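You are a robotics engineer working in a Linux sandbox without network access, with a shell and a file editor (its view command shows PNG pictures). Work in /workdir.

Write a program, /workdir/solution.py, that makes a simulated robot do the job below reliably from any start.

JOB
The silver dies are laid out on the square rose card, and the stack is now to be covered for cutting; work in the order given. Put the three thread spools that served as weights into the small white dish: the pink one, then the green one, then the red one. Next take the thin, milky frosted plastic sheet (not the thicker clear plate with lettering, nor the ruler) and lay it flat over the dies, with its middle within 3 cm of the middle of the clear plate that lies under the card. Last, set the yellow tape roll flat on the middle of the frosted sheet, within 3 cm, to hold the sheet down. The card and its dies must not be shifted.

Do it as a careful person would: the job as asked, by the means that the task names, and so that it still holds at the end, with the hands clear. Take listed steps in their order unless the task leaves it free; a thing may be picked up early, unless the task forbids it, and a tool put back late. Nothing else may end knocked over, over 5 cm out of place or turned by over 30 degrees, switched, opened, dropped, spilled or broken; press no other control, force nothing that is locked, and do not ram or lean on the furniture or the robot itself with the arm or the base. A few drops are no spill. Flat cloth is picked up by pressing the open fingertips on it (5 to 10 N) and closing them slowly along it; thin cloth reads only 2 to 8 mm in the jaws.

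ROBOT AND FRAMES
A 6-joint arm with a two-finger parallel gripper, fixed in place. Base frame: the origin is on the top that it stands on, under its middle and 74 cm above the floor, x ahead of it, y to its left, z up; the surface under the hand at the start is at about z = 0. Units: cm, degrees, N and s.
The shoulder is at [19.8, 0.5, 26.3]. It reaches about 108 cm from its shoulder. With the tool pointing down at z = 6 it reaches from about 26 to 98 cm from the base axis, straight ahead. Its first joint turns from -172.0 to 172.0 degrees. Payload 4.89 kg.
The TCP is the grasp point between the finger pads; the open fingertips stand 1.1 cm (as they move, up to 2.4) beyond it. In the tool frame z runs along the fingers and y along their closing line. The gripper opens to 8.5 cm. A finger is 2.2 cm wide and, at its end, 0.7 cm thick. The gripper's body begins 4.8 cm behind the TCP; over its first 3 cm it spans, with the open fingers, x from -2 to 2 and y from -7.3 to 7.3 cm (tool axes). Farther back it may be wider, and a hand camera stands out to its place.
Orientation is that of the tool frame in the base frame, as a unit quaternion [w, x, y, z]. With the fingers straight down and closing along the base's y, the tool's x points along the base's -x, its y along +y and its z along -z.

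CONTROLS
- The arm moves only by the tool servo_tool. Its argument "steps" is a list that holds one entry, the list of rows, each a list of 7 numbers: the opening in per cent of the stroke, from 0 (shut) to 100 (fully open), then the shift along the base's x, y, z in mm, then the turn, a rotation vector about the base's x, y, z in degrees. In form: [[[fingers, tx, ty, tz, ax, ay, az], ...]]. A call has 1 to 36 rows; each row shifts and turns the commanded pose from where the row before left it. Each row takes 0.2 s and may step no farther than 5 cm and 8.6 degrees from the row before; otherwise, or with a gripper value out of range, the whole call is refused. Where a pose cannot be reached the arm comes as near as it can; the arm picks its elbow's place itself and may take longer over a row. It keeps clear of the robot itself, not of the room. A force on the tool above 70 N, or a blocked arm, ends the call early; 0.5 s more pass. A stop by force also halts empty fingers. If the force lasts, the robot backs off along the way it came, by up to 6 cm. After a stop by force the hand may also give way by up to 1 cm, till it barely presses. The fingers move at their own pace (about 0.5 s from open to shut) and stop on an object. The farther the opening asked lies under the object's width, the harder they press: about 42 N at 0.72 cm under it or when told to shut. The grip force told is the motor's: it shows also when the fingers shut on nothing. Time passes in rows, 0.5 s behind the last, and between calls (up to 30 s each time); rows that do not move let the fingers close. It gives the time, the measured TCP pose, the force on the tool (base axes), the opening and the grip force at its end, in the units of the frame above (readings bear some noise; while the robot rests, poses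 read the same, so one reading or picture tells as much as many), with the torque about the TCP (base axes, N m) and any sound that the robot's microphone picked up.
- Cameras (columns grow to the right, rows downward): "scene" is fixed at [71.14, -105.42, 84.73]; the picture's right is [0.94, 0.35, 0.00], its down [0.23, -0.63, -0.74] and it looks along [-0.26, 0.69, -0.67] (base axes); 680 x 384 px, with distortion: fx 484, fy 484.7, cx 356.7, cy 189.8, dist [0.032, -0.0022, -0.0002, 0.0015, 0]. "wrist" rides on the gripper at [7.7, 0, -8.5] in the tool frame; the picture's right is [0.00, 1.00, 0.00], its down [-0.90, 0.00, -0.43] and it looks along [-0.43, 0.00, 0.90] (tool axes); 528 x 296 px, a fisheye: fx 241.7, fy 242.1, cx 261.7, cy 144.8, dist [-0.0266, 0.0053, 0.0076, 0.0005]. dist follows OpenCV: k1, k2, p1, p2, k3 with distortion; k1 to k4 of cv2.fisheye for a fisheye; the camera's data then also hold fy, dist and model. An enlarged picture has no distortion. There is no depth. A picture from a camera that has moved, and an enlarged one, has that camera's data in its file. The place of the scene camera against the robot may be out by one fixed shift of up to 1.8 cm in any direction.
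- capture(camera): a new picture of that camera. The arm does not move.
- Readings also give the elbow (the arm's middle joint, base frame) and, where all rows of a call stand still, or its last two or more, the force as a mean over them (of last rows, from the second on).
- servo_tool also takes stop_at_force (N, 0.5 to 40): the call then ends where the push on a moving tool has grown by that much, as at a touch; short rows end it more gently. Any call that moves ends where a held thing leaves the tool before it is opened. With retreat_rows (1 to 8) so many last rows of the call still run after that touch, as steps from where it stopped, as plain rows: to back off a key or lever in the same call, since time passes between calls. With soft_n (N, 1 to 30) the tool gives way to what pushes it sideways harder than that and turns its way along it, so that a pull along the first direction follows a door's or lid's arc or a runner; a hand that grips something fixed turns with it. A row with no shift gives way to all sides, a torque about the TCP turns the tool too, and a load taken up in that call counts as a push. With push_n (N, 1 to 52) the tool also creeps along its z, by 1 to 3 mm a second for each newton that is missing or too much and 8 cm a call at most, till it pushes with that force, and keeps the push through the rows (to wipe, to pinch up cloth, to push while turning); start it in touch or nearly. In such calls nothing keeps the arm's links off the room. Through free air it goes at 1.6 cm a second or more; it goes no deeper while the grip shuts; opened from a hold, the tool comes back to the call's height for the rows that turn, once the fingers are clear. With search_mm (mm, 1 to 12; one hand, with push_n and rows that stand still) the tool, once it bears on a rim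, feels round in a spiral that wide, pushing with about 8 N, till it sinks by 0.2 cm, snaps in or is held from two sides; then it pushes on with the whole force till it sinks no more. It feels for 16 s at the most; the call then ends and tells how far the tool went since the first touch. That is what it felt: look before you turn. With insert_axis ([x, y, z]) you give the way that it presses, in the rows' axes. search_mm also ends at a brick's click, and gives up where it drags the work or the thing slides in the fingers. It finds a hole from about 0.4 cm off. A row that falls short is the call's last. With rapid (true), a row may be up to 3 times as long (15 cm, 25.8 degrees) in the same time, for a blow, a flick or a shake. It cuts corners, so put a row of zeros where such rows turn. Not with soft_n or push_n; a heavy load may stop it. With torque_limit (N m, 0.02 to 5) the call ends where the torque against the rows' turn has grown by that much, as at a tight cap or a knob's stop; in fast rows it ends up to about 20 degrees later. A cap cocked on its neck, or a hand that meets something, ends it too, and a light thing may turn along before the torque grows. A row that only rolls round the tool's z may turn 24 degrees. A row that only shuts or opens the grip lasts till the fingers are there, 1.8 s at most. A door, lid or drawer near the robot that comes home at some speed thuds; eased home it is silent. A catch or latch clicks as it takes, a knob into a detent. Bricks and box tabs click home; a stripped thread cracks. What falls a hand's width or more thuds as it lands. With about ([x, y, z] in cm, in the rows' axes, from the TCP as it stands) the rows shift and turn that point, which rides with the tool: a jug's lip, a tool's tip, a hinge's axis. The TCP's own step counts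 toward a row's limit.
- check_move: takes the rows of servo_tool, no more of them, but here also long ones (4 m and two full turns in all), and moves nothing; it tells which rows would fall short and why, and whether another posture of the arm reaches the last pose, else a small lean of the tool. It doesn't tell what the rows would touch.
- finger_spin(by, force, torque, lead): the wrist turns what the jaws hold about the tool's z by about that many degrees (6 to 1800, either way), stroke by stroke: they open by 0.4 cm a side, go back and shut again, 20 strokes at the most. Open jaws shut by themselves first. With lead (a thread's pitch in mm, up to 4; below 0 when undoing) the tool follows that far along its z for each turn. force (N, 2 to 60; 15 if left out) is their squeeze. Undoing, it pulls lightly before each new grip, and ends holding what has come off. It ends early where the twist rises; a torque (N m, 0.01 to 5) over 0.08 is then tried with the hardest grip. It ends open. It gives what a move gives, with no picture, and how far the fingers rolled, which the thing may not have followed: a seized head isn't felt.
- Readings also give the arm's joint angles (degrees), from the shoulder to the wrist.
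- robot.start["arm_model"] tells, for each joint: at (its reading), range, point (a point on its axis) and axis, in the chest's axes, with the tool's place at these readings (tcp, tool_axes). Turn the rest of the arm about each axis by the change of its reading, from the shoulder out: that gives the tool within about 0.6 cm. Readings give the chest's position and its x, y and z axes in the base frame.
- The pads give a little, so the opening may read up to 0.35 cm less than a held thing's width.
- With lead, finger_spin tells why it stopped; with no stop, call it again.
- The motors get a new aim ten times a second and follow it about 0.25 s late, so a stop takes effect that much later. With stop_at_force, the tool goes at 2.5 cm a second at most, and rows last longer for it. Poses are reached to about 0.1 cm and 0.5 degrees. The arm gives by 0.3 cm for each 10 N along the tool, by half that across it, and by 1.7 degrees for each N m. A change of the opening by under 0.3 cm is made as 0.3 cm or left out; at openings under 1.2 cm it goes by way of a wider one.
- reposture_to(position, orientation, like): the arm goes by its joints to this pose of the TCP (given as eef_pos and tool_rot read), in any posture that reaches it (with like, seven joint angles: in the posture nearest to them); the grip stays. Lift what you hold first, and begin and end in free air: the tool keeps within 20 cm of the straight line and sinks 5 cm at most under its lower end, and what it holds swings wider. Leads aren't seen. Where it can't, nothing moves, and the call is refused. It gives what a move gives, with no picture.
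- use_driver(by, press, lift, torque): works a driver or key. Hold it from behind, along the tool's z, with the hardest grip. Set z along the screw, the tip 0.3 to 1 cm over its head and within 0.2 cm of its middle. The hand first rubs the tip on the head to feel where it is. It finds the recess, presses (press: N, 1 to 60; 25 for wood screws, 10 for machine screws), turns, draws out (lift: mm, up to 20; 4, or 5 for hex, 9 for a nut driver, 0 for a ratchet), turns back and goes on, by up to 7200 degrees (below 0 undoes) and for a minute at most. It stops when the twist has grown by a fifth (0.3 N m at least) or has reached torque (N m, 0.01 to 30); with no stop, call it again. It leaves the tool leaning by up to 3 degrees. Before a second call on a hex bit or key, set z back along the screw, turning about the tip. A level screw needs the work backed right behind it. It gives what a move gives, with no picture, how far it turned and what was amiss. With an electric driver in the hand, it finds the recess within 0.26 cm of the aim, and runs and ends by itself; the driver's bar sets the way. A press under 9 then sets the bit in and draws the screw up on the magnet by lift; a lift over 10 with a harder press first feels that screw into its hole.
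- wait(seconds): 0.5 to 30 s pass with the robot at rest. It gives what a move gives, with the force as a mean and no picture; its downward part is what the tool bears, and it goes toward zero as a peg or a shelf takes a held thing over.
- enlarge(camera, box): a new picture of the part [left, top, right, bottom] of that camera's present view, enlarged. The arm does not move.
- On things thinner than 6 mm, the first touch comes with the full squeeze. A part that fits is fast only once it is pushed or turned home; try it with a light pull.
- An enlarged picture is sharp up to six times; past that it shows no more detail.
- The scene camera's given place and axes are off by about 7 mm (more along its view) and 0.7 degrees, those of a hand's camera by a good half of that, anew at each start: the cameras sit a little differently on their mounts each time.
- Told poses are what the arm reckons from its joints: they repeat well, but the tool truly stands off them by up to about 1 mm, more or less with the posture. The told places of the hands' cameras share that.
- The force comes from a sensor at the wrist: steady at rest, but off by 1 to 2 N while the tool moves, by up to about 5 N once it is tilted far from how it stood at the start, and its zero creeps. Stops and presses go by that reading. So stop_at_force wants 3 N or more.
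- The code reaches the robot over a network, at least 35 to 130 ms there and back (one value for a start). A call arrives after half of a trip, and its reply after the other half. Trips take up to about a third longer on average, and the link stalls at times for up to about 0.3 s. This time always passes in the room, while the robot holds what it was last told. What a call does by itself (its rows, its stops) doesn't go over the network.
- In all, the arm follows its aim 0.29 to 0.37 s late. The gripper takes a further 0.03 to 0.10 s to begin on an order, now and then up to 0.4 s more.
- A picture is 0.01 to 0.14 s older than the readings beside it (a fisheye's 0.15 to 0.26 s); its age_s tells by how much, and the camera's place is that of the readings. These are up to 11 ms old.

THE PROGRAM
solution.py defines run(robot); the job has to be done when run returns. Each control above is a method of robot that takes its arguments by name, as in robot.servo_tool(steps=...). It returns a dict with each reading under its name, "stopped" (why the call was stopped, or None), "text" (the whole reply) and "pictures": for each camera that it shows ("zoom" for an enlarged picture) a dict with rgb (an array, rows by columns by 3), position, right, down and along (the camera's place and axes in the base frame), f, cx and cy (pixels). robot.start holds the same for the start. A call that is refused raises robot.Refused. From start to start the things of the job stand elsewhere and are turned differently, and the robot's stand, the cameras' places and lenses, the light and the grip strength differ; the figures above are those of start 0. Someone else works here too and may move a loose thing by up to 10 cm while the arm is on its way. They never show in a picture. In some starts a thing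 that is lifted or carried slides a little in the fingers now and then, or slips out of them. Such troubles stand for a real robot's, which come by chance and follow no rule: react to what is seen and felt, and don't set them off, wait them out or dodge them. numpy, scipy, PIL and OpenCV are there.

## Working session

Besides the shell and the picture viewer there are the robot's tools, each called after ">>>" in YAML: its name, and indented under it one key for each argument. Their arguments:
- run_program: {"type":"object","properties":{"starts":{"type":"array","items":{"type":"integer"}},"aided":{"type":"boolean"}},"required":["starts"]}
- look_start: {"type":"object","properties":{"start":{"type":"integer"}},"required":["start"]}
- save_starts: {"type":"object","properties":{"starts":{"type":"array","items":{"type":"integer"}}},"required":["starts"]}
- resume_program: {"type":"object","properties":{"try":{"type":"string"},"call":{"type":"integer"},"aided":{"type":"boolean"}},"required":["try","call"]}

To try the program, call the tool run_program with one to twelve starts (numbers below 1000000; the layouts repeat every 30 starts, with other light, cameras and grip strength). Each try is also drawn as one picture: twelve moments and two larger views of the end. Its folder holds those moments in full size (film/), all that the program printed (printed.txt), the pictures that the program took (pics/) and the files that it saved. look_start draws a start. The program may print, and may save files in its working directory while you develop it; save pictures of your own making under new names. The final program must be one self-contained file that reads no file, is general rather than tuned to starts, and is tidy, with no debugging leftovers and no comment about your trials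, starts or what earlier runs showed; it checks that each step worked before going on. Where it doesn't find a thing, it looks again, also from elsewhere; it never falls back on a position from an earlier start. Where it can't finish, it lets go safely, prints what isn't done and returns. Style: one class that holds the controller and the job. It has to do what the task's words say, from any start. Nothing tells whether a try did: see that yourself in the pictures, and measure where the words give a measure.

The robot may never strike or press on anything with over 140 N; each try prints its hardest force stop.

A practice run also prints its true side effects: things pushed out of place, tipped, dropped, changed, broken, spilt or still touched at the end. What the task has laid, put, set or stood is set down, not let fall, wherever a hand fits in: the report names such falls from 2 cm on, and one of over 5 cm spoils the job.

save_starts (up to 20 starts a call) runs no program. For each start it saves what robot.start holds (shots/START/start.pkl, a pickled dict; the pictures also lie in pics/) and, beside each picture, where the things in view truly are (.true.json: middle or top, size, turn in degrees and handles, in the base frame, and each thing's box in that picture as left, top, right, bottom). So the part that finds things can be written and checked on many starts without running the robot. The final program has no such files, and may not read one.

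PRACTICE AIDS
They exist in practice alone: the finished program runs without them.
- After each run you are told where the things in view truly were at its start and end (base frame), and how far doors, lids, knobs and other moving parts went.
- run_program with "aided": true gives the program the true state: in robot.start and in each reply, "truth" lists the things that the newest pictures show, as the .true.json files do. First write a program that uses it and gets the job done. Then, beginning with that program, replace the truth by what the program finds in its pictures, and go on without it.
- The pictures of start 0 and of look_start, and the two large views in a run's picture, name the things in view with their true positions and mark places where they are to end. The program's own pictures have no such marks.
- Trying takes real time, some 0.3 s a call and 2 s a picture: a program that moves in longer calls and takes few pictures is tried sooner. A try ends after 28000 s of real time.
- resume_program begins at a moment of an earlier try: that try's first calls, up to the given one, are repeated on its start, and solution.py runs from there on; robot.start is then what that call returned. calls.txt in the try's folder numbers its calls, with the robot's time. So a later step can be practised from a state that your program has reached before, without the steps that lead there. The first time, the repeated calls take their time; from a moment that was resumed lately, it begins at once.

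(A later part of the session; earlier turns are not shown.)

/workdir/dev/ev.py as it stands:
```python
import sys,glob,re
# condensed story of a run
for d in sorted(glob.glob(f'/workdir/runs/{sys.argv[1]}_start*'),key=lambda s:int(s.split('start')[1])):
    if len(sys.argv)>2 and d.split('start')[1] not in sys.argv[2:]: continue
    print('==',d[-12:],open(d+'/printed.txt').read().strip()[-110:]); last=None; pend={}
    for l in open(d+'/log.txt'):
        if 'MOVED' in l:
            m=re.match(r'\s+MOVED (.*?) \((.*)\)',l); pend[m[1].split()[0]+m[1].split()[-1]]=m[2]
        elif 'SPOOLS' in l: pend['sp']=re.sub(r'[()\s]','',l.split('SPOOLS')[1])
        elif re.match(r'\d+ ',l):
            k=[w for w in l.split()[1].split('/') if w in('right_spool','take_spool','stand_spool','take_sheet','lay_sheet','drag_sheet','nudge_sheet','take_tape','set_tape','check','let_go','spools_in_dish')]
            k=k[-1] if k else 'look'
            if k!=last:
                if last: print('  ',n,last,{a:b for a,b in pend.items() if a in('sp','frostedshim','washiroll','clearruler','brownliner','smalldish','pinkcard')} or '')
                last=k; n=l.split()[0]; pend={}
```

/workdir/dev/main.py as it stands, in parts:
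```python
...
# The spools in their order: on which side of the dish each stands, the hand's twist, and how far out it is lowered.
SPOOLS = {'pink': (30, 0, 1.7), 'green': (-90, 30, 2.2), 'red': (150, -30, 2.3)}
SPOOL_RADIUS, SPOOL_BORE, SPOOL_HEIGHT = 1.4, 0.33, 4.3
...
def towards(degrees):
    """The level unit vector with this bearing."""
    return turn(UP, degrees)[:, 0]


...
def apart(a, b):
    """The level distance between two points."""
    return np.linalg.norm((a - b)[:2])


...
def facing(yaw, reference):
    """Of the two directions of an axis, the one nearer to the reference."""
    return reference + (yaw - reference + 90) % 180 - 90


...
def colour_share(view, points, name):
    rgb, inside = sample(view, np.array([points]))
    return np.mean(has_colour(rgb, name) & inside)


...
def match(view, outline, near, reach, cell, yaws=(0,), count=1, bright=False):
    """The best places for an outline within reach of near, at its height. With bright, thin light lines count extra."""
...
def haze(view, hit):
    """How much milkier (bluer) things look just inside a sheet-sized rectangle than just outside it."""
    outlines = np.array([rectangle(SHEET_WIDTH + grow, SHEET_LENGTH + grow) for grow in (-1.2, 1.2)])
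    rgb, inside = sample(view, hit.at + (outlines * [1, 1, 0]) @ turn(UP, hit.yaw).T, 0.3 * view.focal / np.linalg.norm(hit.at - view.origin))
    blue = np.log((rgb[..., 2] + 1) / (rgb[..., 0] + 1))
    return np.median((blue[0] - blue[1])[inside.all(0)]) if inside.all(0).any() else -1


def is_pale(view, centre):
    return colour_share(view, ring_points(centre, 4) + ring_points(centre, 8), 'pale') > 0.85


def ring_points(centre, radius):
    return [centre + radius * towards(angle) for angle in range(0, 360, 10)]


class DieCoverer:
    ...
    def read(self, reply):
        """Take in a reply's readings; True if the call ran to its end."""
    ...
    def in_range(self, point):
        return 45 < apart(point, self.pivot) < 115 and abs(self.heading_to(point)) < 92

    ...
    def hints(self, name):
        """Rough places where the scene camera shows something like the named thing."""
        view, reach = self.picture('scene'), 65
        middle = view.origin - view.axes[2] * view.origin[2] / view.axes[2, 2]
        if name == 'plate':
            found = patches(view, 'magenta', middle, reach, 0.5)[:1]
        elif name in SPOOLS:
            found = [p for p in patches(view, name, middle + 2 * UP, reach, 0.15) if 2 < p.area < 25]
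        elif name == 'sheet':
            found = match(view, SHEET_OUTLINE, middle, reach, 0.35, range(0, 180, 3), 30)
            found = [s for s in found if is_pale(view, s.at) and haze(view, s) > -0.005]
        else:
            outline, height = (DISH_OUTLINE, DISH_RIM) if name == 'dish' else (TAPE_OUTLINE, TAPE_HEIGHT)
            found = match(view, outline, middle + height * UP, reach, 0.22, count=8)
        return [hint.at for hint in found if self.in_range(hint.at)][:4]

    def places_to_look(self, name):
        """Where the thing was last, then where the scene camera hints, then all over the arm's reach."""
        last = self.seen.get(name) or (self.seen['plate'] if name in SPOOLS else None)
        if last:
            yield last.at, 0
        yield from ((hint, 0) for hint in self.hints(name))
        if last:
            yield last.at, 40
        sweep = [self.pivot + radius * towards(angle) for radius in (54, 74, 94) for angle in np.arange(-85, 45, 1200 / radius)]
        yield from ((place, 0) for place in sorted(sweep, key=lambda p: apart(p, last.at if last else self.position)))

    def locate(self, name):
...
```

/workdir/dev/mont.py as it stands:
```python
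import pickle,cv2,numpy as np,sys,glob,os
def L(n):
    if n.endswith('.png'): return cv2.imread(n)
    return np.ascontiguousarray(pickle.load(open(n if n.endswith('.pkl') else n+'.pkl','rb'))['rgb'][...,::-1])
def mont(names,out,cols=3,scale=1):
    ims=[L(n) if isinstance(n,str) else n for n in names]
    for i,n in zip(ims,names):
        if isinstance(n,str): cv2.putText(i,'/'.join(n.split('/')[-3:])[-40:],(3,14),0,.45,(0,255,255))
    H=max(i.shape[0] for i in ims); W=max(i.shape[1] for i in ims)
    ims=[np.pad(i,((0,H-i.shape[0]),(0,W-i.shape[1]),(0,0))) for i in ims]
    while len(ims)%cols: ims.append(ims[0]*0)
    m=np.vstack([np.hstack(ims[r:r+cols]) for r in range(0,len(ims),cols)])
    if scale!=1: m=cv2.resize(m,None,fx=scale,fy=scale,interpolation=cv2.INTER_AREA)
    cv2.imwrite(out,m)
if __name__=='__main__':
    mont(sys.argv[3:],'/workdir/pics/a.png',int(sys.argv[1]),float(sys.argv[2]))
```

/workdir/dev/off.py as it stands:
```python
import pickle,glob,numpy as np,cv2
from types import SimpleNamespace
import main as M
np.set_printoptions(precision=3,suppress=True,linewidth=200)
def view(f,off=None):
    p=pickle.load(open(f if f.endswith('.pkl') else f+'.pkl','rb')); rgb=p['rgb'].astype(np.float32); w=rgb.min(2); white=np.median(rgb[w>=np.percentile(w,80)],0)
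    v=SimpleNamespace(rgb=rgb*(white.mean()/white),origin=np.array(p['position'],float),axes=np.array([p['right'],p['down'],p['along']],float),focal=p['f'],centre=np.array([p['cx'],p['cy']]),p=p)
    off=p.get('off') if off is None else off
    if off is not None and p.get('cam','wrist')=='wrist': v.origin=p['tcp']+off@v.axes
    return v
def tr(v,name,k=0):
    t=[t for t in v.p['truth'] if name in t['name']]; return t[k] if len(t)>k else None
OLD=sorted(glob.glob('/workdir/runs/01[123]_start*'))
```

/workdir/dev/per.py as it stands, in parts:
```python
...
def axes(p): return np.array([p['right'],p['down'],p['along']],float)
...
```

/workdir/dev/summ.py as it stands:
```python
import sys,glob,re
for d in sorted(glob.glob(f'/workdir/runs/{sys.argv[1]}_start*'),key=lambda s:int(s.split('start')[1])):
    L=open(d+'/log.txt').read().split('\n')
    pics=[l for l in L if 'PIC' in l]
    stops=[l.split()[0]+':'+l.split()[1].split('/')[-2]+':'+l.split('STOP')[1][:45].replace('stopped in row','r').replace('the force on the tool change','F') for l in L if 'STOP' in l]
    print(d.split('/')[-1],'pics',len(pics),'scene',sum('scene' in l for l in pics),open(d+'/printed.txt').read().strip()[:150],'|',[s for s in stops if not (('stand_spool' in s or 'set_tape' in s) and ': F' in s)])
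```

```bash
cd /workdir/dev && python3 ev.py 025 45 50 51 55 | awk '{ if ($2 ~ /spool/) print "  ",$1,$2; else print }' | cut -c1-120 | tr '\n' ';' | sed 's/   */ /g; s/==/\n==/g'; echo; python3 summ.py 025 | sed "s/'[0-9]*:\(stand_spool\|set_tape\): r [0-9]*: the force on the tool chan\?',\? \?//g" | cut -c1-200; grep -h offset ../runs/025*/log.txt
```

```text
== /025_start45 Done.; 1 look {'sp': '[[67.7,-48.3,2.8],0,[74.1,-50.7,2.8],0,[71.3,-41.0,2.8],0]'}; 7 take_spool; 17 stand_spool; 25 spools_in_dish; 29 take_spool; 39 stand_spool; 57 spools_in_dish; 61 take_spool; 70 stand_spool; 83 spools_in_dish; 87 look ; 91 take_sheet {'frostedshim': '[30.6, -52.0, 10.0], 38.0, 0'}; 98 lay_sheet {'frostedshim': '[69.4, -48.0, 0.7], -3.0, 0'}; 106 look ; 112 take_tape {'washiroll': '[96.3, -47.1, 0.8], 163.0, 0'}; 116 look {'washiroll': '[96.7, -48.0, 0.8], 163.0, 0'}; 120 take_tape {'washiroll': '[96.8, -48.0, 0.8], 162.0, 0'}; 127 set_tape {'washiroll': '[69.4, -48.1, 1.5], 162.0, 0'}; 133 look ;
== /025_start50 Done.; 1 look {'sp': '[[62.7,-48.3,2.8],0,[69.1,-50.7,2.8],0,[66.3,-41.0,2.8],0]'}; 7 take_spool; 17 stand_spool; 25 spools_in_dish; 29 take_spool; 39 stand_spool; 47 spools_in_dish; 51 take_spool; 61 stand_spool; 69 spools_in_dish; 73 look ; 109 take_sheet {'frostedshim': '[25.8, -51.9, 10.0], 38.0, 0'}; 116 lay_sheet {'frostedshim': '[64.9, -48.4, 0.7], -2.0, 0'}; 124 look ; 130 take_tape {'washiroll': '[89.2, -43.9, 0.8], -125.0, 0'}; 137 set_tape {'washiroll': '[89.2, -44.0, 0.8], -125.0, 0'}; 138 look ; 142 take_tape {'washiroll': '[89.2, -43.9, 0.8], -125.0, 0'}; 149 set_tape {'washiroll': '[64.9, -48.4, 1.5], -125.0, 0'}; 155 look ;
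== /025_start51 Done.; 1 look {'sp': '[[57.7,-48.3,2.8],0,[64.1,-50.7,2.8],0,[61.3,-41.0,2.8],0]'}; 9 take_spool; 19 stand_spool; 27 spools_in_dish; 31 take_spool; 41 stand_spool; 49 spools_in_dish; 53 take_spool; 63 stand_spool; 71 spools_in_dish; 75 look ; 141 take_sheet {'frostedshim': '[20.7, -51.9, 10.1], 38.0, 0'}; 148 lay_sheet {'frostedshim': '[60.9, -48.9, 0.7], -5.0, 0'}; 156 look ; 162 take_tape ; 169 set_tape {'washiroll': '[60.9, -48.9, 1.5], 167.0, 0'}; 175 look ;
== /025_start55 Done.; 1 look {'sp': '[[62.7,-48.3,2.8],0,[69.1,-50.7,2.8],0,[66.3,-41.0,2.8],0]'}; 11 take_spool; 20 stand_spool; 28 spools_in_dish; 32 take_spool; 42 stand_spool; 60 spools_in_dish; 64 take_spool; 74 stand_spool; 82 spools_in_dish; 86 look ; 90 take_sheet {'frostedshim': '[25.7, -52.0, 10.1], 38.0, 0'}; 97 lay_sheet {'frostedshim': '[64.6, -48.1, 0.7], -2.0, 0'}; 105 look ; 111 take_tape ; 118 set_tape {'washiroll': '[64.9, -48.1, 1.5], -90.0, 0'}; 124 look ;
025_start45 pics 40 scene 4 Done. | []
025_start46 pics 34 scene 4 Done. | []
025_start47 pics 35 scene 4 Done. | []
025_start48 pics 36 scene 4 Done. | []
025_start49 pics 35 scene 4 Done. | []
025_start50 pics 54 scene 4 Done. | ['137:set_tape: r 2: the held thing left the to', ]
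025_start51 pics 60 scene 4 Done. | []
025_start52 pics 34 scene 4 Done. | []
025_start53 pics 34 scene 4 Done. | []
025_start54 pics 34 scene 4 Done. | []
025_start55 pics 38 scene 4 Done. | []
025_start56 pics 35 scene 4 Done. | []
offset [  0.03  -2.95 -11.16] cpu 15.995442323
offset [ -0.01  -2.87 -11.53] cpu 15.507675538
offset [ -0.14  -3.21 -10.56] cpu 17.391074227
offset [ -0.48  -3.58 -12.05] cpu 17.524161661
offset [  0.29  -3.61 -11.47] cpu 16.652640868
offset [  0.15  -3.47 -10.68] cpu 50.804407406
offset [  0.29  -3.24 -10.93] cpu 70.93826331999999
offset [ -0.37  -3.39 -10.29] cpu 15.818646417999998
offset [ -0.28  -3.17 -10.63] cpu 15.660094877
offset [  0.14  -3.68 -10.48] cpu 15.342300851
offset [ -0.13  -3.22 -11.45] cpu 16.477494814
offset [  0.    -3.28 -11.21] cpu 15.617270906000002
```

```bash
cd /workdir/runs && for s in 50 51; do echo == $s; awk '/cover_dies/{f=1} /take_sheet/{f=0} f' 025_start$s/log.txt | grep -E "swing|find|see" | awk '/swing/{printf "\n%s %s%s ",$1,$5,$6} /find/{printf "| %s ", substr($0,17,60)} /see/{printf "%s", substr($0,14,70)}' | awk '{gsub(/  +/," ")} {print substr($0,1,170)}' | awk '/0\.[3-9][0-9]/ || NR<3' ; done; echo; awk '/^39 /{f=1} /^57 /{f=0} f' 025_start45/log.txt | grep -v find | sed 's/clear_spools\///; s/_run_code\///' | cut -c1-140
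```

```text
== 50

74 [93.53,-20.41, | [100.9 -25.04]-0:0.25 [97.78 -8.95]90:0.22 | [106.05 -25.02]179:0.27 [ 99.24 -24.84]0:0.24 []
76 [50.14,-85.49, | [ 71.29 -100.68]90:0.18 [ 71.39 -93.08]84:0.08 | [ 68.16 -102.57]90:0.17 [ 68.12 -95.82]90:0.15 []
78 [61.75,-47.14, | [ 64.69 -48.08]178:0.76 [ 64.51 -55.75]-0:0.38 | [ 64.8 -42.21]180:0.78 [ 64.66 -49.83]178:0.67 []
80 [80.2,-50.76, | [ 89.66 -48.67]90:0.27 [ 92.78 -56.79]-0:0.26 | [ 90.53 -48.97]90:0.36 [ 92.71 -56.81]-0:0.32 []
82 [78.5,-48.72, | [ 90.29 -47.98]90:0.30 [ 90.27 -38.89]90:0.26 | [ 90.3 -47.93]90:0.39 [ 92.08 -56.71]0:0.37 []
84 [63.98,-42.68, | [ 64.63 -48.15]178:0.75 [ 64.48 -55.8 ]0:0.37 | [ 64.76 -42.24]179:0.77 [ 64.61 -49.9 ]178:0.67 []
86 [65.84,-63.58, | [ 83.39 -75.58]90:0.31 [ 64.81 -56.35]-0:0.24 | [ 80.46 -76.14]90:0.38 [ 64.81 -56.88]-0:0.36 []
90 [73.6,-24.8, | [ 89. -33.96]90:0.27 [ 67.2 -38.49]91:0.23 | [ 67.22 -38.46]91:0.43 [ 88.97 -33.3 ]92:0.25 []
92 [49.64,-57.31, | [ 64.73 -56.4 ]0:0.33 [ 60.73 -50.31]91:0.24 | [ 64.74 -56.8 ]0:0.48 [ 60.72 -50.31]91:0.38 []
94 [45.49,-33.77, | [ 55.91 -42.41]0:0.28 [ 41.52 -36.16]112:0.25 | [ 55.89 -42.39]0:0.51 [ 40.33 -39.68]0:0.32 []
96 [50.44,-75.13, | [ 57.31 -79.11]0:0.15 [ 63.58 -79.14]0:0.14 | [ 49.26 -79.91]-0:0.24 [ 57.29 -79.96]0:0.24 []
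98 [55.37,-16.19, | [ 61.93 -23.07]91:0.26 [ 68.77 -19.26]1:0.21 | [ 61.66 -23.04]91:0.35 [ 68.72 -19.2 ]0:0.32 []
100 [92.43,-12.83, | [102.9 -21.66]180:0.25 [99.24 2.17]90:0.21 | [100.63 -21.49]0:0.26 [ 86.43 -18.07]90:0.24 []
102 [77.8,-4.93, | [73.04 2.46]180:0.24 [94.92 -1.95]178:0.24 | [89.97 2.21]0:0.40 [73.31 2.41]180:0.36 []
105 [29.86,-46.21, | [ 22.43 -60.88]38:0.43 [ 23.6 -42.83]22:0.27 | [ 22.44 -60.85]38:0.66 [ 30.61 -56.56]0:0.33 [(array([ 22.43, -60.88, 0.05]), 38.0, 0.43), (array([ 22
107 [21.97,-58.96, | [ 22.43 -60.91]38:0.54 | [ 22.44 -60.91]38:0.81 [(array([ 22.43, -60.91, 0.05]), 38.0, 0.54), (array([ 22.44, -60.91| [ 36.36 -68.16]90:0.85 [ 29.18 
125 [63.31,-47.01, | [ 64.8 -48.42]178:0.96 [ 64.63 -55.91]180:0.46 | [ 64.79 -48.39]178:0.95 [ 64.61 -55.91]-0:0.52 [(array([ 64.8 , -48.42, 0.75]), 178.5, 0.96)]
128 [80.52,-40.51, | 89.13 -44. ]0:0.80 [ 88.31 -43.72]0:0.33 [ 88.43 -44.6 ]0: (array([ 89.13, -44. , 1.5 ]), 0.0, 0.8)]
130 [88.53,-43.82, | 89.3 -43.83]0:0.88 [ 89.93 -44.51]0:0.31 [ 90.01 -43.23]0: (array([ 89.3 , -43.83, 1.5 ]), 0.0, 0.88)]| 89.17 -43.87]0:0.89 [ 90.07 -43.88]0:0.28 [ 8
140 [82.1,-40.16, | 89.08 -44.05]0:0.81 [ 88.24 -43.8 ]0:0.31 [ 88.81 -44.93]0: (array([ 89.08, -44.05, 1.5 ]), 0.0, 0.81)]
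142 [88.54,-43.89, | 89.3 -43.89]0:0.87 [ 89.98 -44.52]0:0.30 [ 90.03 -43.34]0: (array([ 89.3 , -43.89, 1.5 ]), 0.0, 0.87)]| 89.14 -43.92]0:0.88 [ 89.71 -44.64]0:0.27 [ 8
157 [58.66,-43.47, | 64.81 -48.46]0:0.88 [ 64.07 -48. ]0:0.33 [ 65.38 -40.93]0: (array([ 64.81, -48.46, 2.2 ]), 0.0, 0.88)]
159 [63.26,-47.09, | [ 64.84 -48.35]178:0.96 [ 64.68 -55.87]-0:0.47 | [ 64.83 -48.36]178:0.96 [ 64.66 -55.89]-0:0.53 [(array([ 64.84, -48.35, 0.75]), 178.5, 0.96)]
161 [58.62,-43.4, | 64.79 -48.45]0:0.88 [ 63.95 -48.12]0:0.33 [ 65.37 -40.9 ]0: (array([ 64.79, -48.45, 2.2 ]), 0.0, 0.88)]
== 51

76 [79.84,-52.5, | [ 90.76 -49.85]90:0.23 [ 90.78 -59.97]90:0.21 | [ 85.17 -56.66]0:0.33 [ 90.82 -49.91]90:0.33 []
80 [82.68,3.54, | [97.22 8.16]0:0.23 [93.58 -4.2 ]90:0.20 | [85.56 2.47]0:0.36 [91.06 6.16]90:0.20 []
82 [84.6,-28.22, | [ 95. -21.01]90:0.25 [ 95.09 -36.35]90:0.23 | [ 98.81 -31.96]0:0.31 [ 92.75 -35.87]91:0.20 []
86 [87.47,-31.59, | [ 94.97 -20.6 ]90:0.27 [ 95.03 -36.26]90:0.25 | [ 95. -20.49]90:0.31 [ 95.07 -36.35]90:0.30 []
88 [92.34,-12.65, | [101.63 -20.75]0:0.26 [101.08 -1.51]0:0.19 | [101.63 -20.74]0:0.35 [ 94.96 -24.78]92:0.21 []
90 [77.83,-5.0, | [ 94.15 -11.41]0:0.23 [94.12 -2.78]180:0.22 | [81.74 6.05]90:0.37 [85.54 -8.12]0:0.29 []
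92 [78.45,-48.95, | [ 89.65 -47.85]90:0.20 [ 89.49 -60.98]87:0.14 | [ 85.1 -57.01]0:0.34 [ 88.94 -61.85]76:0.21 []
94 [64.01,-42.74, | [ 59.74 -48.06]-1:0.51 [ 65.72 -42.01]2:0.22 | [ 59.8 -42.11]180:0.67 [ 59.72 -49.8 ]-1:0.60 []
96 [55.4,-16.4, | [ 57.11 -22.87]92:0.23 [ 53.22 -16.43]1:0.17 | [ 56.71 -22.86]92:0.32 [ 53.98 -16.43]2:0.24 []
98 [45.52,-33.91, | [ 60.1 -42.74]178:0.39 [ 54.62 -46.47]90:0.24 | [ 60.08 -42.75]-2:0.59 [ 50.88 -42.49]0:0.42 []
101 [93.13,6.69, | [102.14 -0.35]0:0.18 [102.15 -7.65]0:0.17 | [85.33 2.55]0:0.26 [101.48 -1.08]0:0.24 []
105 [65.95,-63.54, | [ 82.38 -75.96]90:0.24 [ 59.75 -56.87]0:0.19 | [ 79.58 -75.98]90:0.31 [ 81.35 -60.47]90:0.27 []
108 [76.4,15.54, | [89.5 22.13]90:0.22 [81.74 6.65]90:0.19 | [81.74 6.63]90:0.37 [86.87 22.12]90:0.24 []
111 [49.71,-57.23, | [ 59.79 -48.28]-1:0.46 [ 59.69 -56.84]0:0.30 | [ 59.78 -48.27]-0:0.56 [ 59.72 -56.84]0:0.47 []
117 [29.77,-46.17, | [ 36.46 -36.17]112:0.25 [ 41.01 -56.4 ]0:0.20 | [ 41.02 -56.43]0:0.34 [ 21.84 -60.29]90:0.27 []
123 [50.43,-75.25, | [ 56.31 -79.97]0:0.09 [ 62.77 -79.07]0:0.09 | [ 50.31 -79.99]0:0.22 [ 56.49 -79.96]0:0.22 []
129 [31.95,-67.12, | [ 22.72 -61.62]128:0.25 [ 44.86 -60.53]90:0.17 | [ 44.86 -60.53]90:0.33 [ 35.62 -56.88]1:0.31 []
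137 [10.64,-51.87, | [ 17.63 -60.83]38:0.42 [ -1.77 -56.34]1:0.21 | [ 17.63 -60.83]38:0.62 [ -1.89 -56.25]0:0.34 [(array([ 17.63, -60.83, 0.05]), 38.5, 0.42), (array([ 17
139 [17.25,-58.85, | [ 17.61 -60.9 ]38:0.42 | [ 17.61 -60.91]38:0.62 [(array([ 17.61, -60.9 , 0.05]), 38.5, 0.42), (array([ 17.61, -60.91| [ 29.99 -68.1 ]90:0.70 [ 22.96 
157 [58.44,-46.97, | [ 60.89 -48.92]176:0.85 [ 59.9 -42.3]-1:0.38 | [ 60.91 -48.92]176:0.88 [ 59.88 -42.33]-0:0.64 [(array([ 60.89, -48.92, 0.75]), 175.5, 0.85)]
160 [76.45,-44.66, | 84.39 -49.33]0:0.77 [ 83.59 -48.95]0:0.28 [ 83.76 -49.99]0: (array([ 84.39, -49.33, 1.5 ]), 0.0, 0.77)]
162 [83.8,-49.1, | 84.26 -49.36]0:0.85 [ 84.84 -50.09]0:0.29 [ 85.18 -49.22]0: (array([ 84.26, -49.36, 1.5 ]), 0.0, 0.85)]| 84.26 -49.38]0:0.86 [ 85.17 -49.4 ]0:0.26 [ 84
177 [54.88,-43.58, | 60.85 -48.9 ]0:0.84 [ 60.14 -48.37]0:0.28 [ 60.37 -40.88]0: (array([ 60.85, -48.9 , 2.2 ]), 0.0, 0.84)]
179 [59.35,-47.57, | [ 60.99 -48.86]176:0.84 [ 59.99 -42.28]-1:0.38 | [ 60.98 -48.88]175:0.88 [ 60. -42.3]179:0.63 [(array([ 60.99, -48.86, 0.75]), 175.5, 0.84)]
181 [54.79,-43.56, | 60.76 -48.88]0:0.85 [ 60.22 -48.15]0:0.29 [ 60.28 -40.85]0: (array([ 60.76, -48.88, 2.2 ]), 0.0, 0.85)]

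39 stand_spool/move 53.4 p [92.39, -20.51, 11.95] F [0.0, -0.2, 0.3] gap 2.71 
      SPOOLS [([94.3, -20.0, 2.9], 0), ([92.4, -20.5, 9.7], 1), ([71.3, -41.0, 2.8], 0)]
40 stand_spool/spot/picture PIC wrist
   see dish [(array([ 92.72, -20.37,   3.45]), 0.0, 0.56)]
41 stand_spool/move 54.4 p [92.27, -22.47, 11.0] F [0.5, -0.1, 0.2] gap 2.71 
      SPOOLS [([94.3, -20.0, 2.9], 0), ([92.3, -22.5, 8.8], 2), ([71.3, -41.0, 2.8], 0)]
42 stand_spool/move 57.0 p [92.17, -22.51, 7.11] F [0.0, -0.7, 1.0] gap 2.71 STOP stopped in row 10: the force on the tool changed by as muc
      MOVED small white dish ([92.7, -20.5, 1.8], 99.0, 0)
      SPOOLS [([94.3, -20.0, 2.8], 0), ([92.2, -22.5, 4.9], 2), ([71.3, -41.0, 2.8], 0)]
43 stand_spool/rise/move 58.3 p [92.14, -22.53, 11.98] F [0.5, 0.1, -0.5] gap 2.71 
      SPOOLS [([94.3, -20.0, 2.9], 0), ([92.1, -22.5, 9.8], 2), ([71.3, -41.0, 2.8], 0)]
44 stand_spool/move 59.2 p [92.77, -20.39, 11.98] F [0.5, -0.9, 0.0] gap 2.71 
      SPOOLS [([94.3, -20.0, 2.9], 0), ([92.8, -20.4, 9.8], 1), ([71.3, -41.0, 2.8], 0)]
45 stand_spool/spot/picture PIC wrist
   see dish [(array([ 92.74, -20.4 ,   3.45]), 0.0, 0.62)]
46 stand_spool/move 60.3 p [92.14, -22.65, 11.08] F [0.6, 0.0, 0.3] gap 2.71 
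      SPOOLS [([94.3, -20.0, 2.9], 0), ([92.2, -22.6, 8.9], 1), ([71.3, -41.0, 2.8], 0)]
47 stand_spool/move 62.9 p [92.23, -22.73, 6.97] F [0.2, -0.3, 0.5] gap 2.71 STOP stopped in row 10: the force on the tool changed by as muc
      SPOOLS [([94.3, -20.0, 2.9], 0), ([92.2, -22.7, 4.8], 1), ([71.3, -41.0, 2.8], 0)]
48 stand_spool/rise/move 64.2 p [92.24, -22.78, 12.07] F [0.3, 0.0, -0.4] gap 2.71 
      SPOOLS [([94.3, -20.0, 2.9], 0), ([92.3, -22.7, 9.9], 1), ([71.3, -41.0, 2.8], 0)]
49 stand_spool/move 65.1 p [92.74, -20.42, 12.07] F [0.2, -0.5, 0.0] gap 2.71 
      SPOOLS [([94.3, -20.0, 2.9], 0), ([92.7, -20.4, 9.9], 1), ([71.3, -41.0, 2.8], 0)]
50 stand_spool/spot/picture PIC wrist
   see dish [(array([ 92.71, -20.32,   3.45]), 0.0, 0.62)]
51 stand_spool/move 66.3 p [92.16, -22.82, 10.93] F [0.8, 0.3, 0.3] gap 2.71 
      SPOOLS [([94.3, -20.0, 2.9], 0), ([92.2, -22.8, 8.7], 1), ([71.3, -41.0, 2.8], 0)]
52 stand_spool/move 69.0 p [92.15, -22.86, 6.25] F [0.3, -0.1, 0.4] gap 2.71 
      SPOOLS [([94.3, -20.0, 2.9], 0), ([92.2, -22.8, 4.1], 1), ([71.3, -41.0, 2.8], 0)]
53 stand_spool/still_there/picture PIC wrist
54 stand_spool/move 71.2 p [92.32, -21.94, 5.41] F [0.4, -0.5, 0.5] gap 2.71 
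      SPOOLS [([94.4, -19.9, 2.9], 2), ([92.3, -21.9, 3.2], 1), ([71.3, -41.0, 2.8], 0)]
55 stand_spool/move 73.1 p [92.32, -21.97, 5.06] F [0.4, 0.0, 1.2] gap 2.71 STOP stopped in row 7: the force on the tool changed by as much 
      SPOOLS [([94.3, -19.9, 2.9], 1), ([92.3, -21.9, 2.9], 1), ([71.3, -41.0, 2.8], 0)]
56 stand_spool/set_gap 74.6 p [92.32, -21.97, 5.06] F [0.3, -0.1, 0.7] gap 3.61 
      SPOOLS [([94.3, -19.7, 2.9], 1), ([92.3, -21.9, 2.9], 0), ([71.3, -41.0, 2.8], 0)]
```

```bash
cd /workdir/dev && cat > t_hint2.py <<'E'
from off import *
from multiprocessing import Pool
def one(f):
    v=view(f)
    if v.p['cam']!='scene' or 'cover_dies' not in v.p['who']: return None
    t=tr(v,'shim')
    if not t or t['centre'][0]>30: return None
    c=np.array(t['centre']); middle=v.origin-v.axes[2]*v.origin[2]/v.axes[2,2]
    H=M.match(v,M.SHEET_OUTLINE,middle,65,0.35,range(0,180,3),30)
    ok=lambda s: M.is_pale(v,s.at) and M.haze(v,s)>-0.005
    k=[i for i,h in enumerate(H) if M.apart(h.at,c)<5 and abs(M.facing(h.yaw,38)-38)<8]
    loc=M.match(v,M.SHEET_OUTLINE,c,4,0.35,range(32,45,3))[0]
    return f[-24:],v.rgb.shape,k[:1],[round(float(x),3) for x in (loc.score,H[-1].score,M.haze(v,loc),M.colour_share(v,M.ring_points(loc.at,4)+M.ring_points(loc.at,8),'pale'),M.apart(loc.at,middle))],sum(ok(h) for h in H[:k[0]]) if k else None
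fs=sorted(f for r in ('018','025') for f in glob.glob(f'/workdir/runs/{r}_start*/p*.pkl'))
with Pool(2) as P:
    for r in P.map(one,fs):
        if r: print(*r)
E
python3 t_hint2.py; python3 mont.py 2 0.8 ../runs/025_start50/p073 ../runs/025_start51/p075
```

```text
uns/018_start30/p077.pkl (385, 680, 3) [4] [0.494, 0.279, 0.013, 1.0, 33.74] 0
uns/018_start32/p075.pkl (385, 680, 3) [5] [0.44, 0.313, 0.013, 1.0, 42.496] 2
uns/018_start33/p075.pkl (385, 680, 3) [2] [0.578, 0.347, 0.01, 1.0, 39.565] 0
uns/018_start34/p078.pkl (385, 680, 3) [3] [0.573, 0.285, 0.018, 1.0, 38.06] 0
uns/018_start36/p075.pkl (385, 680, 3) [2] [0.589, 0.344, 0.016, 1.0, 40.953] 0
uns/018_start37/p078.pkl (385, 680, 3) [4] [0.437, 0.298, 0.019, 1.0, 38.343] 0
uns/018_start39/p082.pkl (385, 680, 3) [6] [0.486, 0.343, 0.011, 1.0, 46.142] 2
uns/018_start40/p075.pkl (385, 680, 3) [] [0.368, 0.329, 0.014, 1.0, 40.451] None
uns/018_start41/p078.pkl (385, 680, 3) [3] [0.485, 0.291, 0.013, 1.0, 47.399] 0
uns/018_start43/p076.pkl (385, 680, 3) [4] [0.465, 0.365, 0.012, 1.0, 28.314] 1
uns/018_start44/p078.pkl (385, 680, 3) [3] [0.504, 0.312, 0.016, 1.0, 44.525] 0
uns/025_start45/p087.pkl (385, 680, 3) [10] [0.495, 0.352, 0.016, 1.0, 38.715] 2
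uns/025_start46/p073.pkl (385, 680, 3) [] [0.224, 0.307, -0.013, 1.0, 44.081] None
uns/025_start47/p071.pkl (385, 680, 3) [7] [0.442, 0.291, 0.011, 1.0, 46.365] 2
uns/025_start48/p076.pkl (385, 680, 3) [4] [0.452, 0.339, 0.01, 1.0, 38.533] 0
uns/025_start49/p071.pkl (385, 680, 3) [] [0.128, 0.271, 0.002, 1.0, 35.095] None
uns/025_start50/p073.pkl (385, 680, 3) [14] [0.339, 0.297, 0.006, 1.0, 38.903] 6
uns/025_start51/p075.pkl (385, 680, 3) [] [0.293, 0.327, 0.0, 1.0, 46.526] None
uns/025_start52/p072.pkl (385, 680, 3) [3] [0.615, 0.314, 0.01, 1.0, 44.405] 0
uns/025_start53/p073.pkl (385, 680, 3) [3] [0.557, 0.329, 0.013, 1.0, 46.347] 1
uns/025_start54/p071.pkl (385, 680, 3) [3] [0.549, 0.347, 0.016, 1.0, 30.442] 0
uns/025_start55/p086.pkl (385, 680, 3) [5] [0.447, 0.323, 0.013, 1.0, 35.581] 1
uns/025_start56/p076.pkl (385, 680, 3) [4] [0.519, 0.325, 0.013, 1.0, 45.42] 0
```

View /workdir/pics/a.png

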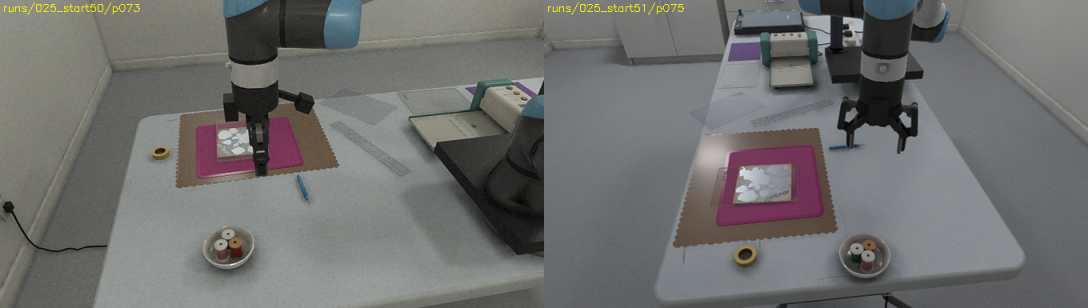

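```bash
cd /workdir/dev && python3 - <<'E'
s=open('main.py').read()
def rep(a,b):
    global s
    assert s.count(a)==1,(s.count(a),a)
    s=s.replace(a,b)
rep("{'pink': (30, 0, 1.7), 'green': (-90, 30, 2.2), 'red': (150, -30, 2.3)}","{'pink': (210, 0, 1.7), 'green': (90, 30, 2.2), 'red': (-30, -30, 2.3)}")
rep('''        sweep = [self.pivot + radius * towards(angle) for radius in (54, 74, 94) for angle in np.arange(-85, 45, 1200 / radius)]
        yield from ((place, 0) for place in sorted(sweep, key=lambda p: apart(p, last.at if last else self.position)))
''','''        for radii in ((54, 74, 94), (64, 84, 104)):
            sweep = [self.pivot + r * towards(angle) for r in radii for angle in np.arange(-85, 45, 1200 / r)]
            sweep.sort(key=lambda place: apart(place, last.at if last else self.position))
            yield from ((place, 0) for place in sweep)
''')
rep("if self.in_range(hint.at)][:4]","if self.in_range(hint.at)][:8]")
open('main.py','w').write(s)
E
cat main.py hook.py > ../solution.py
```

```text
(no output)
```

>>> run_program:
  starts: [75,85,81,57,58,59]
  aided: true

```text
start 75: the program ran to its end; ended at 197 s after 119 calls; force stops 0; side effects: none; picture: runs/026_start75/film.png
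truly, at the start (base frame, cm): thread spool middle [67.7, -48.3, 2.8], turned 0.0 degrees; small white dish middle [92.6, -20.5, 1.8], turned 99.0 degrees; thread spool middle [74.1, -50.7, 2.8], turned 0.0 degrees; thread spool middle [71.3, -41.0, 2.8], turned 0.0 degrees; frosted plastic shim middle [27.6, -61.0, 0.0], turned 38.0 degrees; stack of plate, topper and dies top [69.9, -48.2, 0.7], turned -1.0 degrees; washi tape roll middle [93.3, -41.6, 0.8], turned 156.0 degrees; cutter power button middle [-14.4, -42.3, 11.9], slid to -0.0 (shut 0.0, open 0.2); cutter pause button middle [-14.4, -38.8, 11.9], slid to -0.0 (shut 0.0, open 0.2); cutter reverse button middle [-14.4, -35.2, 11.9], slid to -0.0 (shut 0.0, open 0.2); die cutting machine middle [-13.0, -36.5, 6.1], turned 0.0 degrees; smooth top plate middle [-0.5, -58.5, 0.2], turned 89.0 degrees; clear grid ruler middle [32.6, -36.5, 0.1], turned 113.0 degrees
truly, at the end (base frame, cm): thread spool middle [91.1, -20.9, 2.9], turned 27.0 degrees; small white dish middle [92.6, -20.5, 1.8], turned 99.0 degrees; thread spool middle [93.2, -18.8, 2.9], turned 55.0 degrees; thread spool middle [93.8, -21.7, 2.9], turned -11.0 degrees; frosted plastic shim middle [71.0, -48.6, 0.7], turned -5.0 degrees; stack of plate, topper and dies top [69.9, -48.2, 0.7], turned -1.0 degrees; washi tape roll middle [71.0, -48.7, 1.5], turned 156.0 degrees; double rose die middle [65.7, -42.2, 0.6], turned -2.0 degrees; low-tack tape piece middle [64.1, -40.5, 0.6], turned 0.0 degrees; rose spray die middle [67.9, -48.1, 0.6], turned -2.0 degrees; pink rose topper card middle [69.9, -46.1, 0.6], turned -2.0 degrees; pink silicone mat middle [68.7, -44.2, 0.1], turned 0.0 degrees; brown non-stick liner middle [66.6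, -47.6, 0.0], turned 0.0 degrees; single rose die middle [71.4, -41.0, 0.6], turned -2.0 degrees; scored cutting plate middle [69.9, -48.2, 0.4], turned -1.0 degrees; rosebud die middle [74.8, -45.8, 0.6], turned -2.0 degrees
truly, parts that move: cutter power button slides from 0 (shut) to 2 (open) mm: -0 at the start, -0 to -0 on the way, -0 at the end; cutter pause button slides from 0 (shut) to 2 (open) mm: -0 at the start, -0 to -0 on the way, -0 at the end; cutter reverse button slides from 0 (shut) to 2 (open) mm: -0 at the start, -0 to -0 on the way, -0 at the end
Done.

start 85: the program ran to its end; ended at 207 s after 120 calls; force stops 0; side effects: none; picture: runs/026_start85/film.png
truly, at the start (base frame, cm): thread spool middle [62.7, -48.3, 2.8], turned 0.0 degrees; small white dish middle [93.9, -8.2, 1.8], turned -77.0 degrees; thread spool middle [69.1, -50.7, 2.8], turned 0.0 degrees; thread spool middle [66.3, -41.0, 2.8], turned 0.0 degrees; frosted plastic shim middle [22.6, -61.0, 0.0], turned 38.0 degrees; stack of plate, topper and dies top [64.9, -48.2, 0.7], turned -1.0 degrees; washi tape roll middle [95.8, -47.5, 0.8], turned -90.0 degrees; blue ball stylus middle [50.8, -20.6, 0.5], turned 3.0 degrees; clear grid ruler middle [27.6, -36.5, 0.1], turned 113.0 degrees; double rose die middle [60.7, -42.2, 0.6], turned -2.0 degrees; pink silicone mat middle [63.7, -44.2, 0.1], turned 0.0 degrees; brown non-stick liner middle [61.6, -47.6, 0.0], turned 0.0 degrees; single rose die middle [66.4, -41.0, 0.6], turned -2.0 degrees; rose spray die middle [62.9, -48.0, 0.6], turned -2.0 degrees; pink rose topper card middle [64.9, -46.1, 0.6], turned -2.0 degrees; scored cutting plate middle [64.9, -48.2, 0.4], turned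 -1.0 degrees
truly, at the end (base frame, cm): thread spool middle [92.6, -8.9, 2.9], turned 34.0 degrees; small white dish middle [93.9, -8.2, 1.8], turned -77.0 degrees; thread spool middle [94.4, -6.5, 2.9], turned 64.0 degrees; thread spool middle [95.4, -9.2, 3.2], turned 1.0 degrees; frosted plastic shim middle [66.3, -48.6, 0.7], turned -4.0 degrees; stack of plate, topper and dies top [64.9, -48.2, 0.7], turned -1.0 degrees; washi tape roll middle [66.4, -48.9, 1.5], turned -90.0 degrees; double rose die middle [60.7, -42.2, 0.6], turned -2.0 degrees; low-tack tape piece middle [59.1, -40.5, 0.6], turned 0.0 degrees; rose spray die middle [62.9, -48.0, 0.6], turned -2.0 degrees; pink rose topper card middle [64.9, -46.1, 0.6], turned -2.0 degrees; pink silicone mat middle [63.7, -44.2, 0.1], turned 0.0 degrees; single rose die middle [66.3, -41.1, 0.6], turned -2.0 degrees; brown non-stick liner middle [61.6, -47.6, 0.0], turned 0.0 degrees; scored cutting plate middle [64.9, -48.2, 0.4], turned -1.0 degrees; rosebud die middle [69.8, -45.8, 0.6], turned -2.0 degrees
Done.

start 81: the program ran to its end; ended at 205 s after 119 calls; force stops 0; side effects: none; picture: runs/026_start81/film.png
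truly, at the start (base frame, cm): thread spool middle [57.7, -48.3, 2.8], turned 0.0 degrees; small white dish middle [88.4, -23.3, 1.8], turned -77.0 degrees; thread spool middle [64.1, -50.7, 2.8], turned 0.0 degrees; thread spool middle [61.3, -41.0, 2.8], turned 0.0 degrees; frosted plastic shim middle [17.6, -61.0, 0.0], turned 38.0 degrees; stack of plate, topper and dies top [59.9, -48.2, 0.7], turned -1.0 degrees; washi tape roll middle [84.3, -49.4, 0.8], turned 167.0 degrees; blue ball stylus middle [45.8, -20.6, 0.5], turned 3.0 degrees
truly, at the end (base frame, cm): thread spool middle [86.8, -23.7, 2.9], turned 29.0 degrees; small white dish middle [88.4, -23.3, 1.8], turned -77.0 degrees; thread spool middle [89.0, -21.7, 2.9], turned 57.0 degrees; thread spool middle [89.6, -24.5, 2.9], turned -9.0 degrees; frosted plastic shim middle [59.8, -48.6, 0.7], turned -1.0 degrees; stack of plate, topper and dies top [59.9, -48.2, 0.7], turned -1.0 degrees; washi tape roll middle [59.5, -48.7, 1.5], turned 159.0 degrees; low-tack tape piece middle [54.1, -40.5, 0.6], turned 0.0 degrees; double rose die middle [55.7, -42.2, 0.6], turned -2.0 degrees; rose spray die middle [57.9, -48.0, 0.6], turned -2.0 degrees; pink rose topper card middle [59.9, -46.1, 0.6], turned -2.0 degrees; pink silicone mat middle [58.7, -44.2, 0.1], turned 0.0 degrees; brown non-stick liner middle [56.6, -47.6, 0.0], turned 0.0 degrees; single rose die middle [61.4, -41.0, 0.6], turned -2.0 degrees; scored cutting plate middle [59.9, -48.2, 0.4], turned -1.0 degrees; rosebud die middle [64.8, -45.8, 0.6], turned -2.0 degrees
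Done.

start 57: the program ran to its end; ended at 204 s after 119 calls; force stops 0; side effects: none; picture: runs/026_start57/film.png
truly, at the start (base frame, cm): thread spool middle [62.7, -48.3, 2.8], turned 0.0 degrees; small white dish middle [76.6, 1.1, 1.8], turned -116.0 degrees; thread spool middle [69.1, -50.7, 2.8], turned 0.0 degrees; thread spool middle [66.3, -41.0, 2.8], turned 0.0 degrees; frosted plastic shim middle [22.6, -61.0, 0.0], turned 38.0 degrees; stack of plate, topper and dies top [64.9, -48.2, 0.7], turned -1.0 degrees; washi tape roll middle [96.2, -54.2, 0.8], turned 62.0 degrees; blue ball stylus middle [50.8, -20.6, 0.5], turned 3.0 degrees; low-tack tape piece middle [59.1, -40.5, 0.6], turned 0.0 degrees; single rose die middle [66.4, -41.0, 0.6], turned -2.0 degrees; double rose die middle [60.7, -42.2, 0.6], turned -2.0 degrees; leaf trio die middle [70.7, -42.4, 0.6], turned 0.0 degrees; pink silicone mat middle [63.7, -44.2, 0.1], turned 0.0 degrees
truly, at the end (base frame, cm): thread spool middle [75.2, 0.3, 2.9], turned 42.0 degrees; small white dish middle [76.6, 1.1, 1.8], turned -115.0 degrees; thread spool middle [76.6, 2.7, 2.9], turned 70.0 degrees; thread spool middle [78.0, 0.2, 2.9], turned 4.0 degrees; frosted plastic shim middle [64.7, -48.4, 0.7], turned -2.0 degrees; stack of plate, topper and dies top [64.9, -48.2, 0.7], turned -1.0 degrees; washi tape roll middle [64.8, -48.4, 1.5], turned 62.0 degrees; double rose die middle [60.7, -42.2, 0.6], turned -2.0 degrees; low-tack tape piece middle [59.1, -40.5, 0.6], turned 0.0 degrees; rose spray die middle [62.9, -48.0, 0.6], turned -2.0 degrees; pink rose topper card middle [64.9, -46.1, 0.6], turned -2.0 degrees; pink silicone mat middle [63.7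, -44.2, 0.1], turned 0.0 degrees; brown non-stick liner middle [61.6, -47.6, 0.0], turned 0.0 degrees; single rose die middle [66.4, -40.9, 0.6], turned -2.0 degrees; scored cutting plate middle [64.9, -48.2, 0.4], turned -1.0 degrees; rosebud die middle [69.8, -45.8, 0.6], turned -2.0 degrees
Done.

start 58: the program ran to its end; ended at 211 s after 125 calls; force stops 0; side effects: none; picture: runs/026_start58/film.png
truly, at the start (base frame, cm): thread spool middle [67.7, -48.3, 2.8], turned 0.0 degrees; small white dish middle [94.2, -3.8, 1.8], turned -70.0 degrees; thread spool middle [74.1, -50.7, 2.8], turned 0.0 degrees; thread spool middle [71.3, -41.0, 2.8], turned 0.0 degrees; frosted plastic shim middle [27.6, -61.0, 0.0], turned 38.0 degrees; stack of plate, topper and dies top [69.9, -48.2, 0.7], turned -1.0 degrees; washi tape roll middle [96.0, -44.2, 0.8], turned 60.0 degrees; clear grid ruler middle [32.6, -36.5, 0.1], turned 113.0 degrees; double rose die middle [65.7, -42.2, 0.6], turned -2.0 degrees; blue ball stylus middle [55.8, -20.6, 0.5], turned 3.0 degrees; brown non-stick liner middle [66.6, -47.6, 0.0], turned 0.0 degrees; rose spray die middle [67.9, -48.0, 0.6], turned -2.0 degrees; pink silicone mat middle [68.7, -44.2, 0.1], turned 0.0 degrees; pink rose topper card middle [69.9, -46.1, 0.6], turned -2.0 degrees; scored cutting plate middle [69.9, -48.2, 0.4], turned -1.0 degrees; single rose die middle [71.4, -41.0, 0.6], turned -2.0 degrees
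truly, at the end (base frame, cm): thread spool middle [92.7, -4.6, 2.9], turned 36.0 degrees; small white dish middle [94.3, -3.8, 1.8], turned -69.0 degrees; thread spool middle [94.6, -2.0, 2.9], turned 63.0 degrees; thread spool middle [95.8, -4.8, 3.1], turned -5.0 degrees; frosted plastic shim middle [69.4, -48.0, 0.7], turned -1.0 degrees; stack of plate, topper and dies top [69.9, -48.2, 0.7], turned -1.0 degrees; washi tape roll middle [69.4, -48.3, 1.5], turned 59.0 degrees; low-tack tape piece middle [64.1, -40.5, 0.6], turned 0.0 degrees; double rose die middle [65.7, -42.2, 0.6], turned -2.0 degrees; rose spray die middle [67.9, -48.1, 0.6], turned -2.0 degrees; pink rose topper card middle [69.9, -46.1, 0.6], turned -2.0 degrees; pink silicone mat middle [68.7, -44.2, 0.1], turned 0.0 degrees; brown non-stick liner middle [66.6, -47.6, 0.0], turned 0.0 degrees; single rose die middle [71.4, -41.0, 0.6], turned -2.0 degrees; scored cutting plate middle [69.9, -48.2, 0.4], turned -1.0 degrees; rosebud die middle [74.8, -45.8, 0.6], turned -2.0 degrees
Done.

start 59: the program ran to its end; ended at 251 s after 183 calls; force stops 0; side effects: thread spool on the floor; picture: runs/026_start59/film.png
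truly, at the start (base frame, cm): thread spool middle [57.7, -48.3, 2.8], turned 0.0 degrees; small white dish middle [71.1, 3.9, 1.8], turned -130.0 degrees; thread spool middle [64.1, -50.7, 2.8], turned 0.0 degrees; thread spool middle [61.3, -41.0, 2.8], turned 0.0 degrees; frosted plastic shim middle [17.6, -61.0, 0.0], turned 38.0 degrees; stack of plate, topper and dies top [59.9, -48.2, 0.7], turned -1.0 degrees; washi tape roll middle [85.8, -35.4, 0.8], turned 55.0 degrees; blue ball stylus middle [45.8, -20.6, 0.5], turned 3.0 degrees; single rose die middle [61.4, -41.0, 0.6], turned -2.0 degrees; double rose die middle [55.7, -42.2, 0.6], turned -2.0 degrees; leaf trio die middle [65.7, -42.4, 0.6], turned 0.0 degrees; pink silicone mat middle [58.7, -44.2, 0.1], turned 0.0 degrees; pink rose topper card middle [59.9, -46.1, 0.6], turned -2.0 degrees; rosebud die middle [64.8, -45.8, 0.6], turned -2.0 degrees; rose spray die middle [57.9, -48.0, 0.6], turned -2.0 degrees; scored cutting plate middle [59.9, -48.2, 0.4], turned -1.0 degrees
truly, at the end (base frame, cm): thread spool middle [69.9, 3.1, 2.9], turned 48.0 degrees; small white dish middle [71.1, 3.9, 1.8], turned -130.0 degrees; thread spool middle [61.3, -41.0, 2.8], turned 0.0 degrees; frosted plastic shim middle [17.6, -61.0, 0.0], turned 38.0 degrees; stack of plate, topper and dies top [59.9, -48.2, 0.7], turned -1.0 degrees; washi tape roll middle [85.8, -35.4, 0.8], turned 55.0 degrees
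truly, parts that move: cutter power button slides from 0 (shut) to 2 (open) mm: -0 at the start, -0 to -0 on the way, -0 at the end; cutter pause button slides from 0 (shut) to 2 (open) mm: -0 at the start, -0 to -0 on the way, -0 at the end; cutter reverse button slides from 0 (shut) to 2 (open) mm: -0 at the start, -0 to -0 on the way, -0 at the end
Not done: putting the spools into the dish, laying the sheet on the dies, setting the tape roll on the sheet, the last check (the green spool is not to be found).
```

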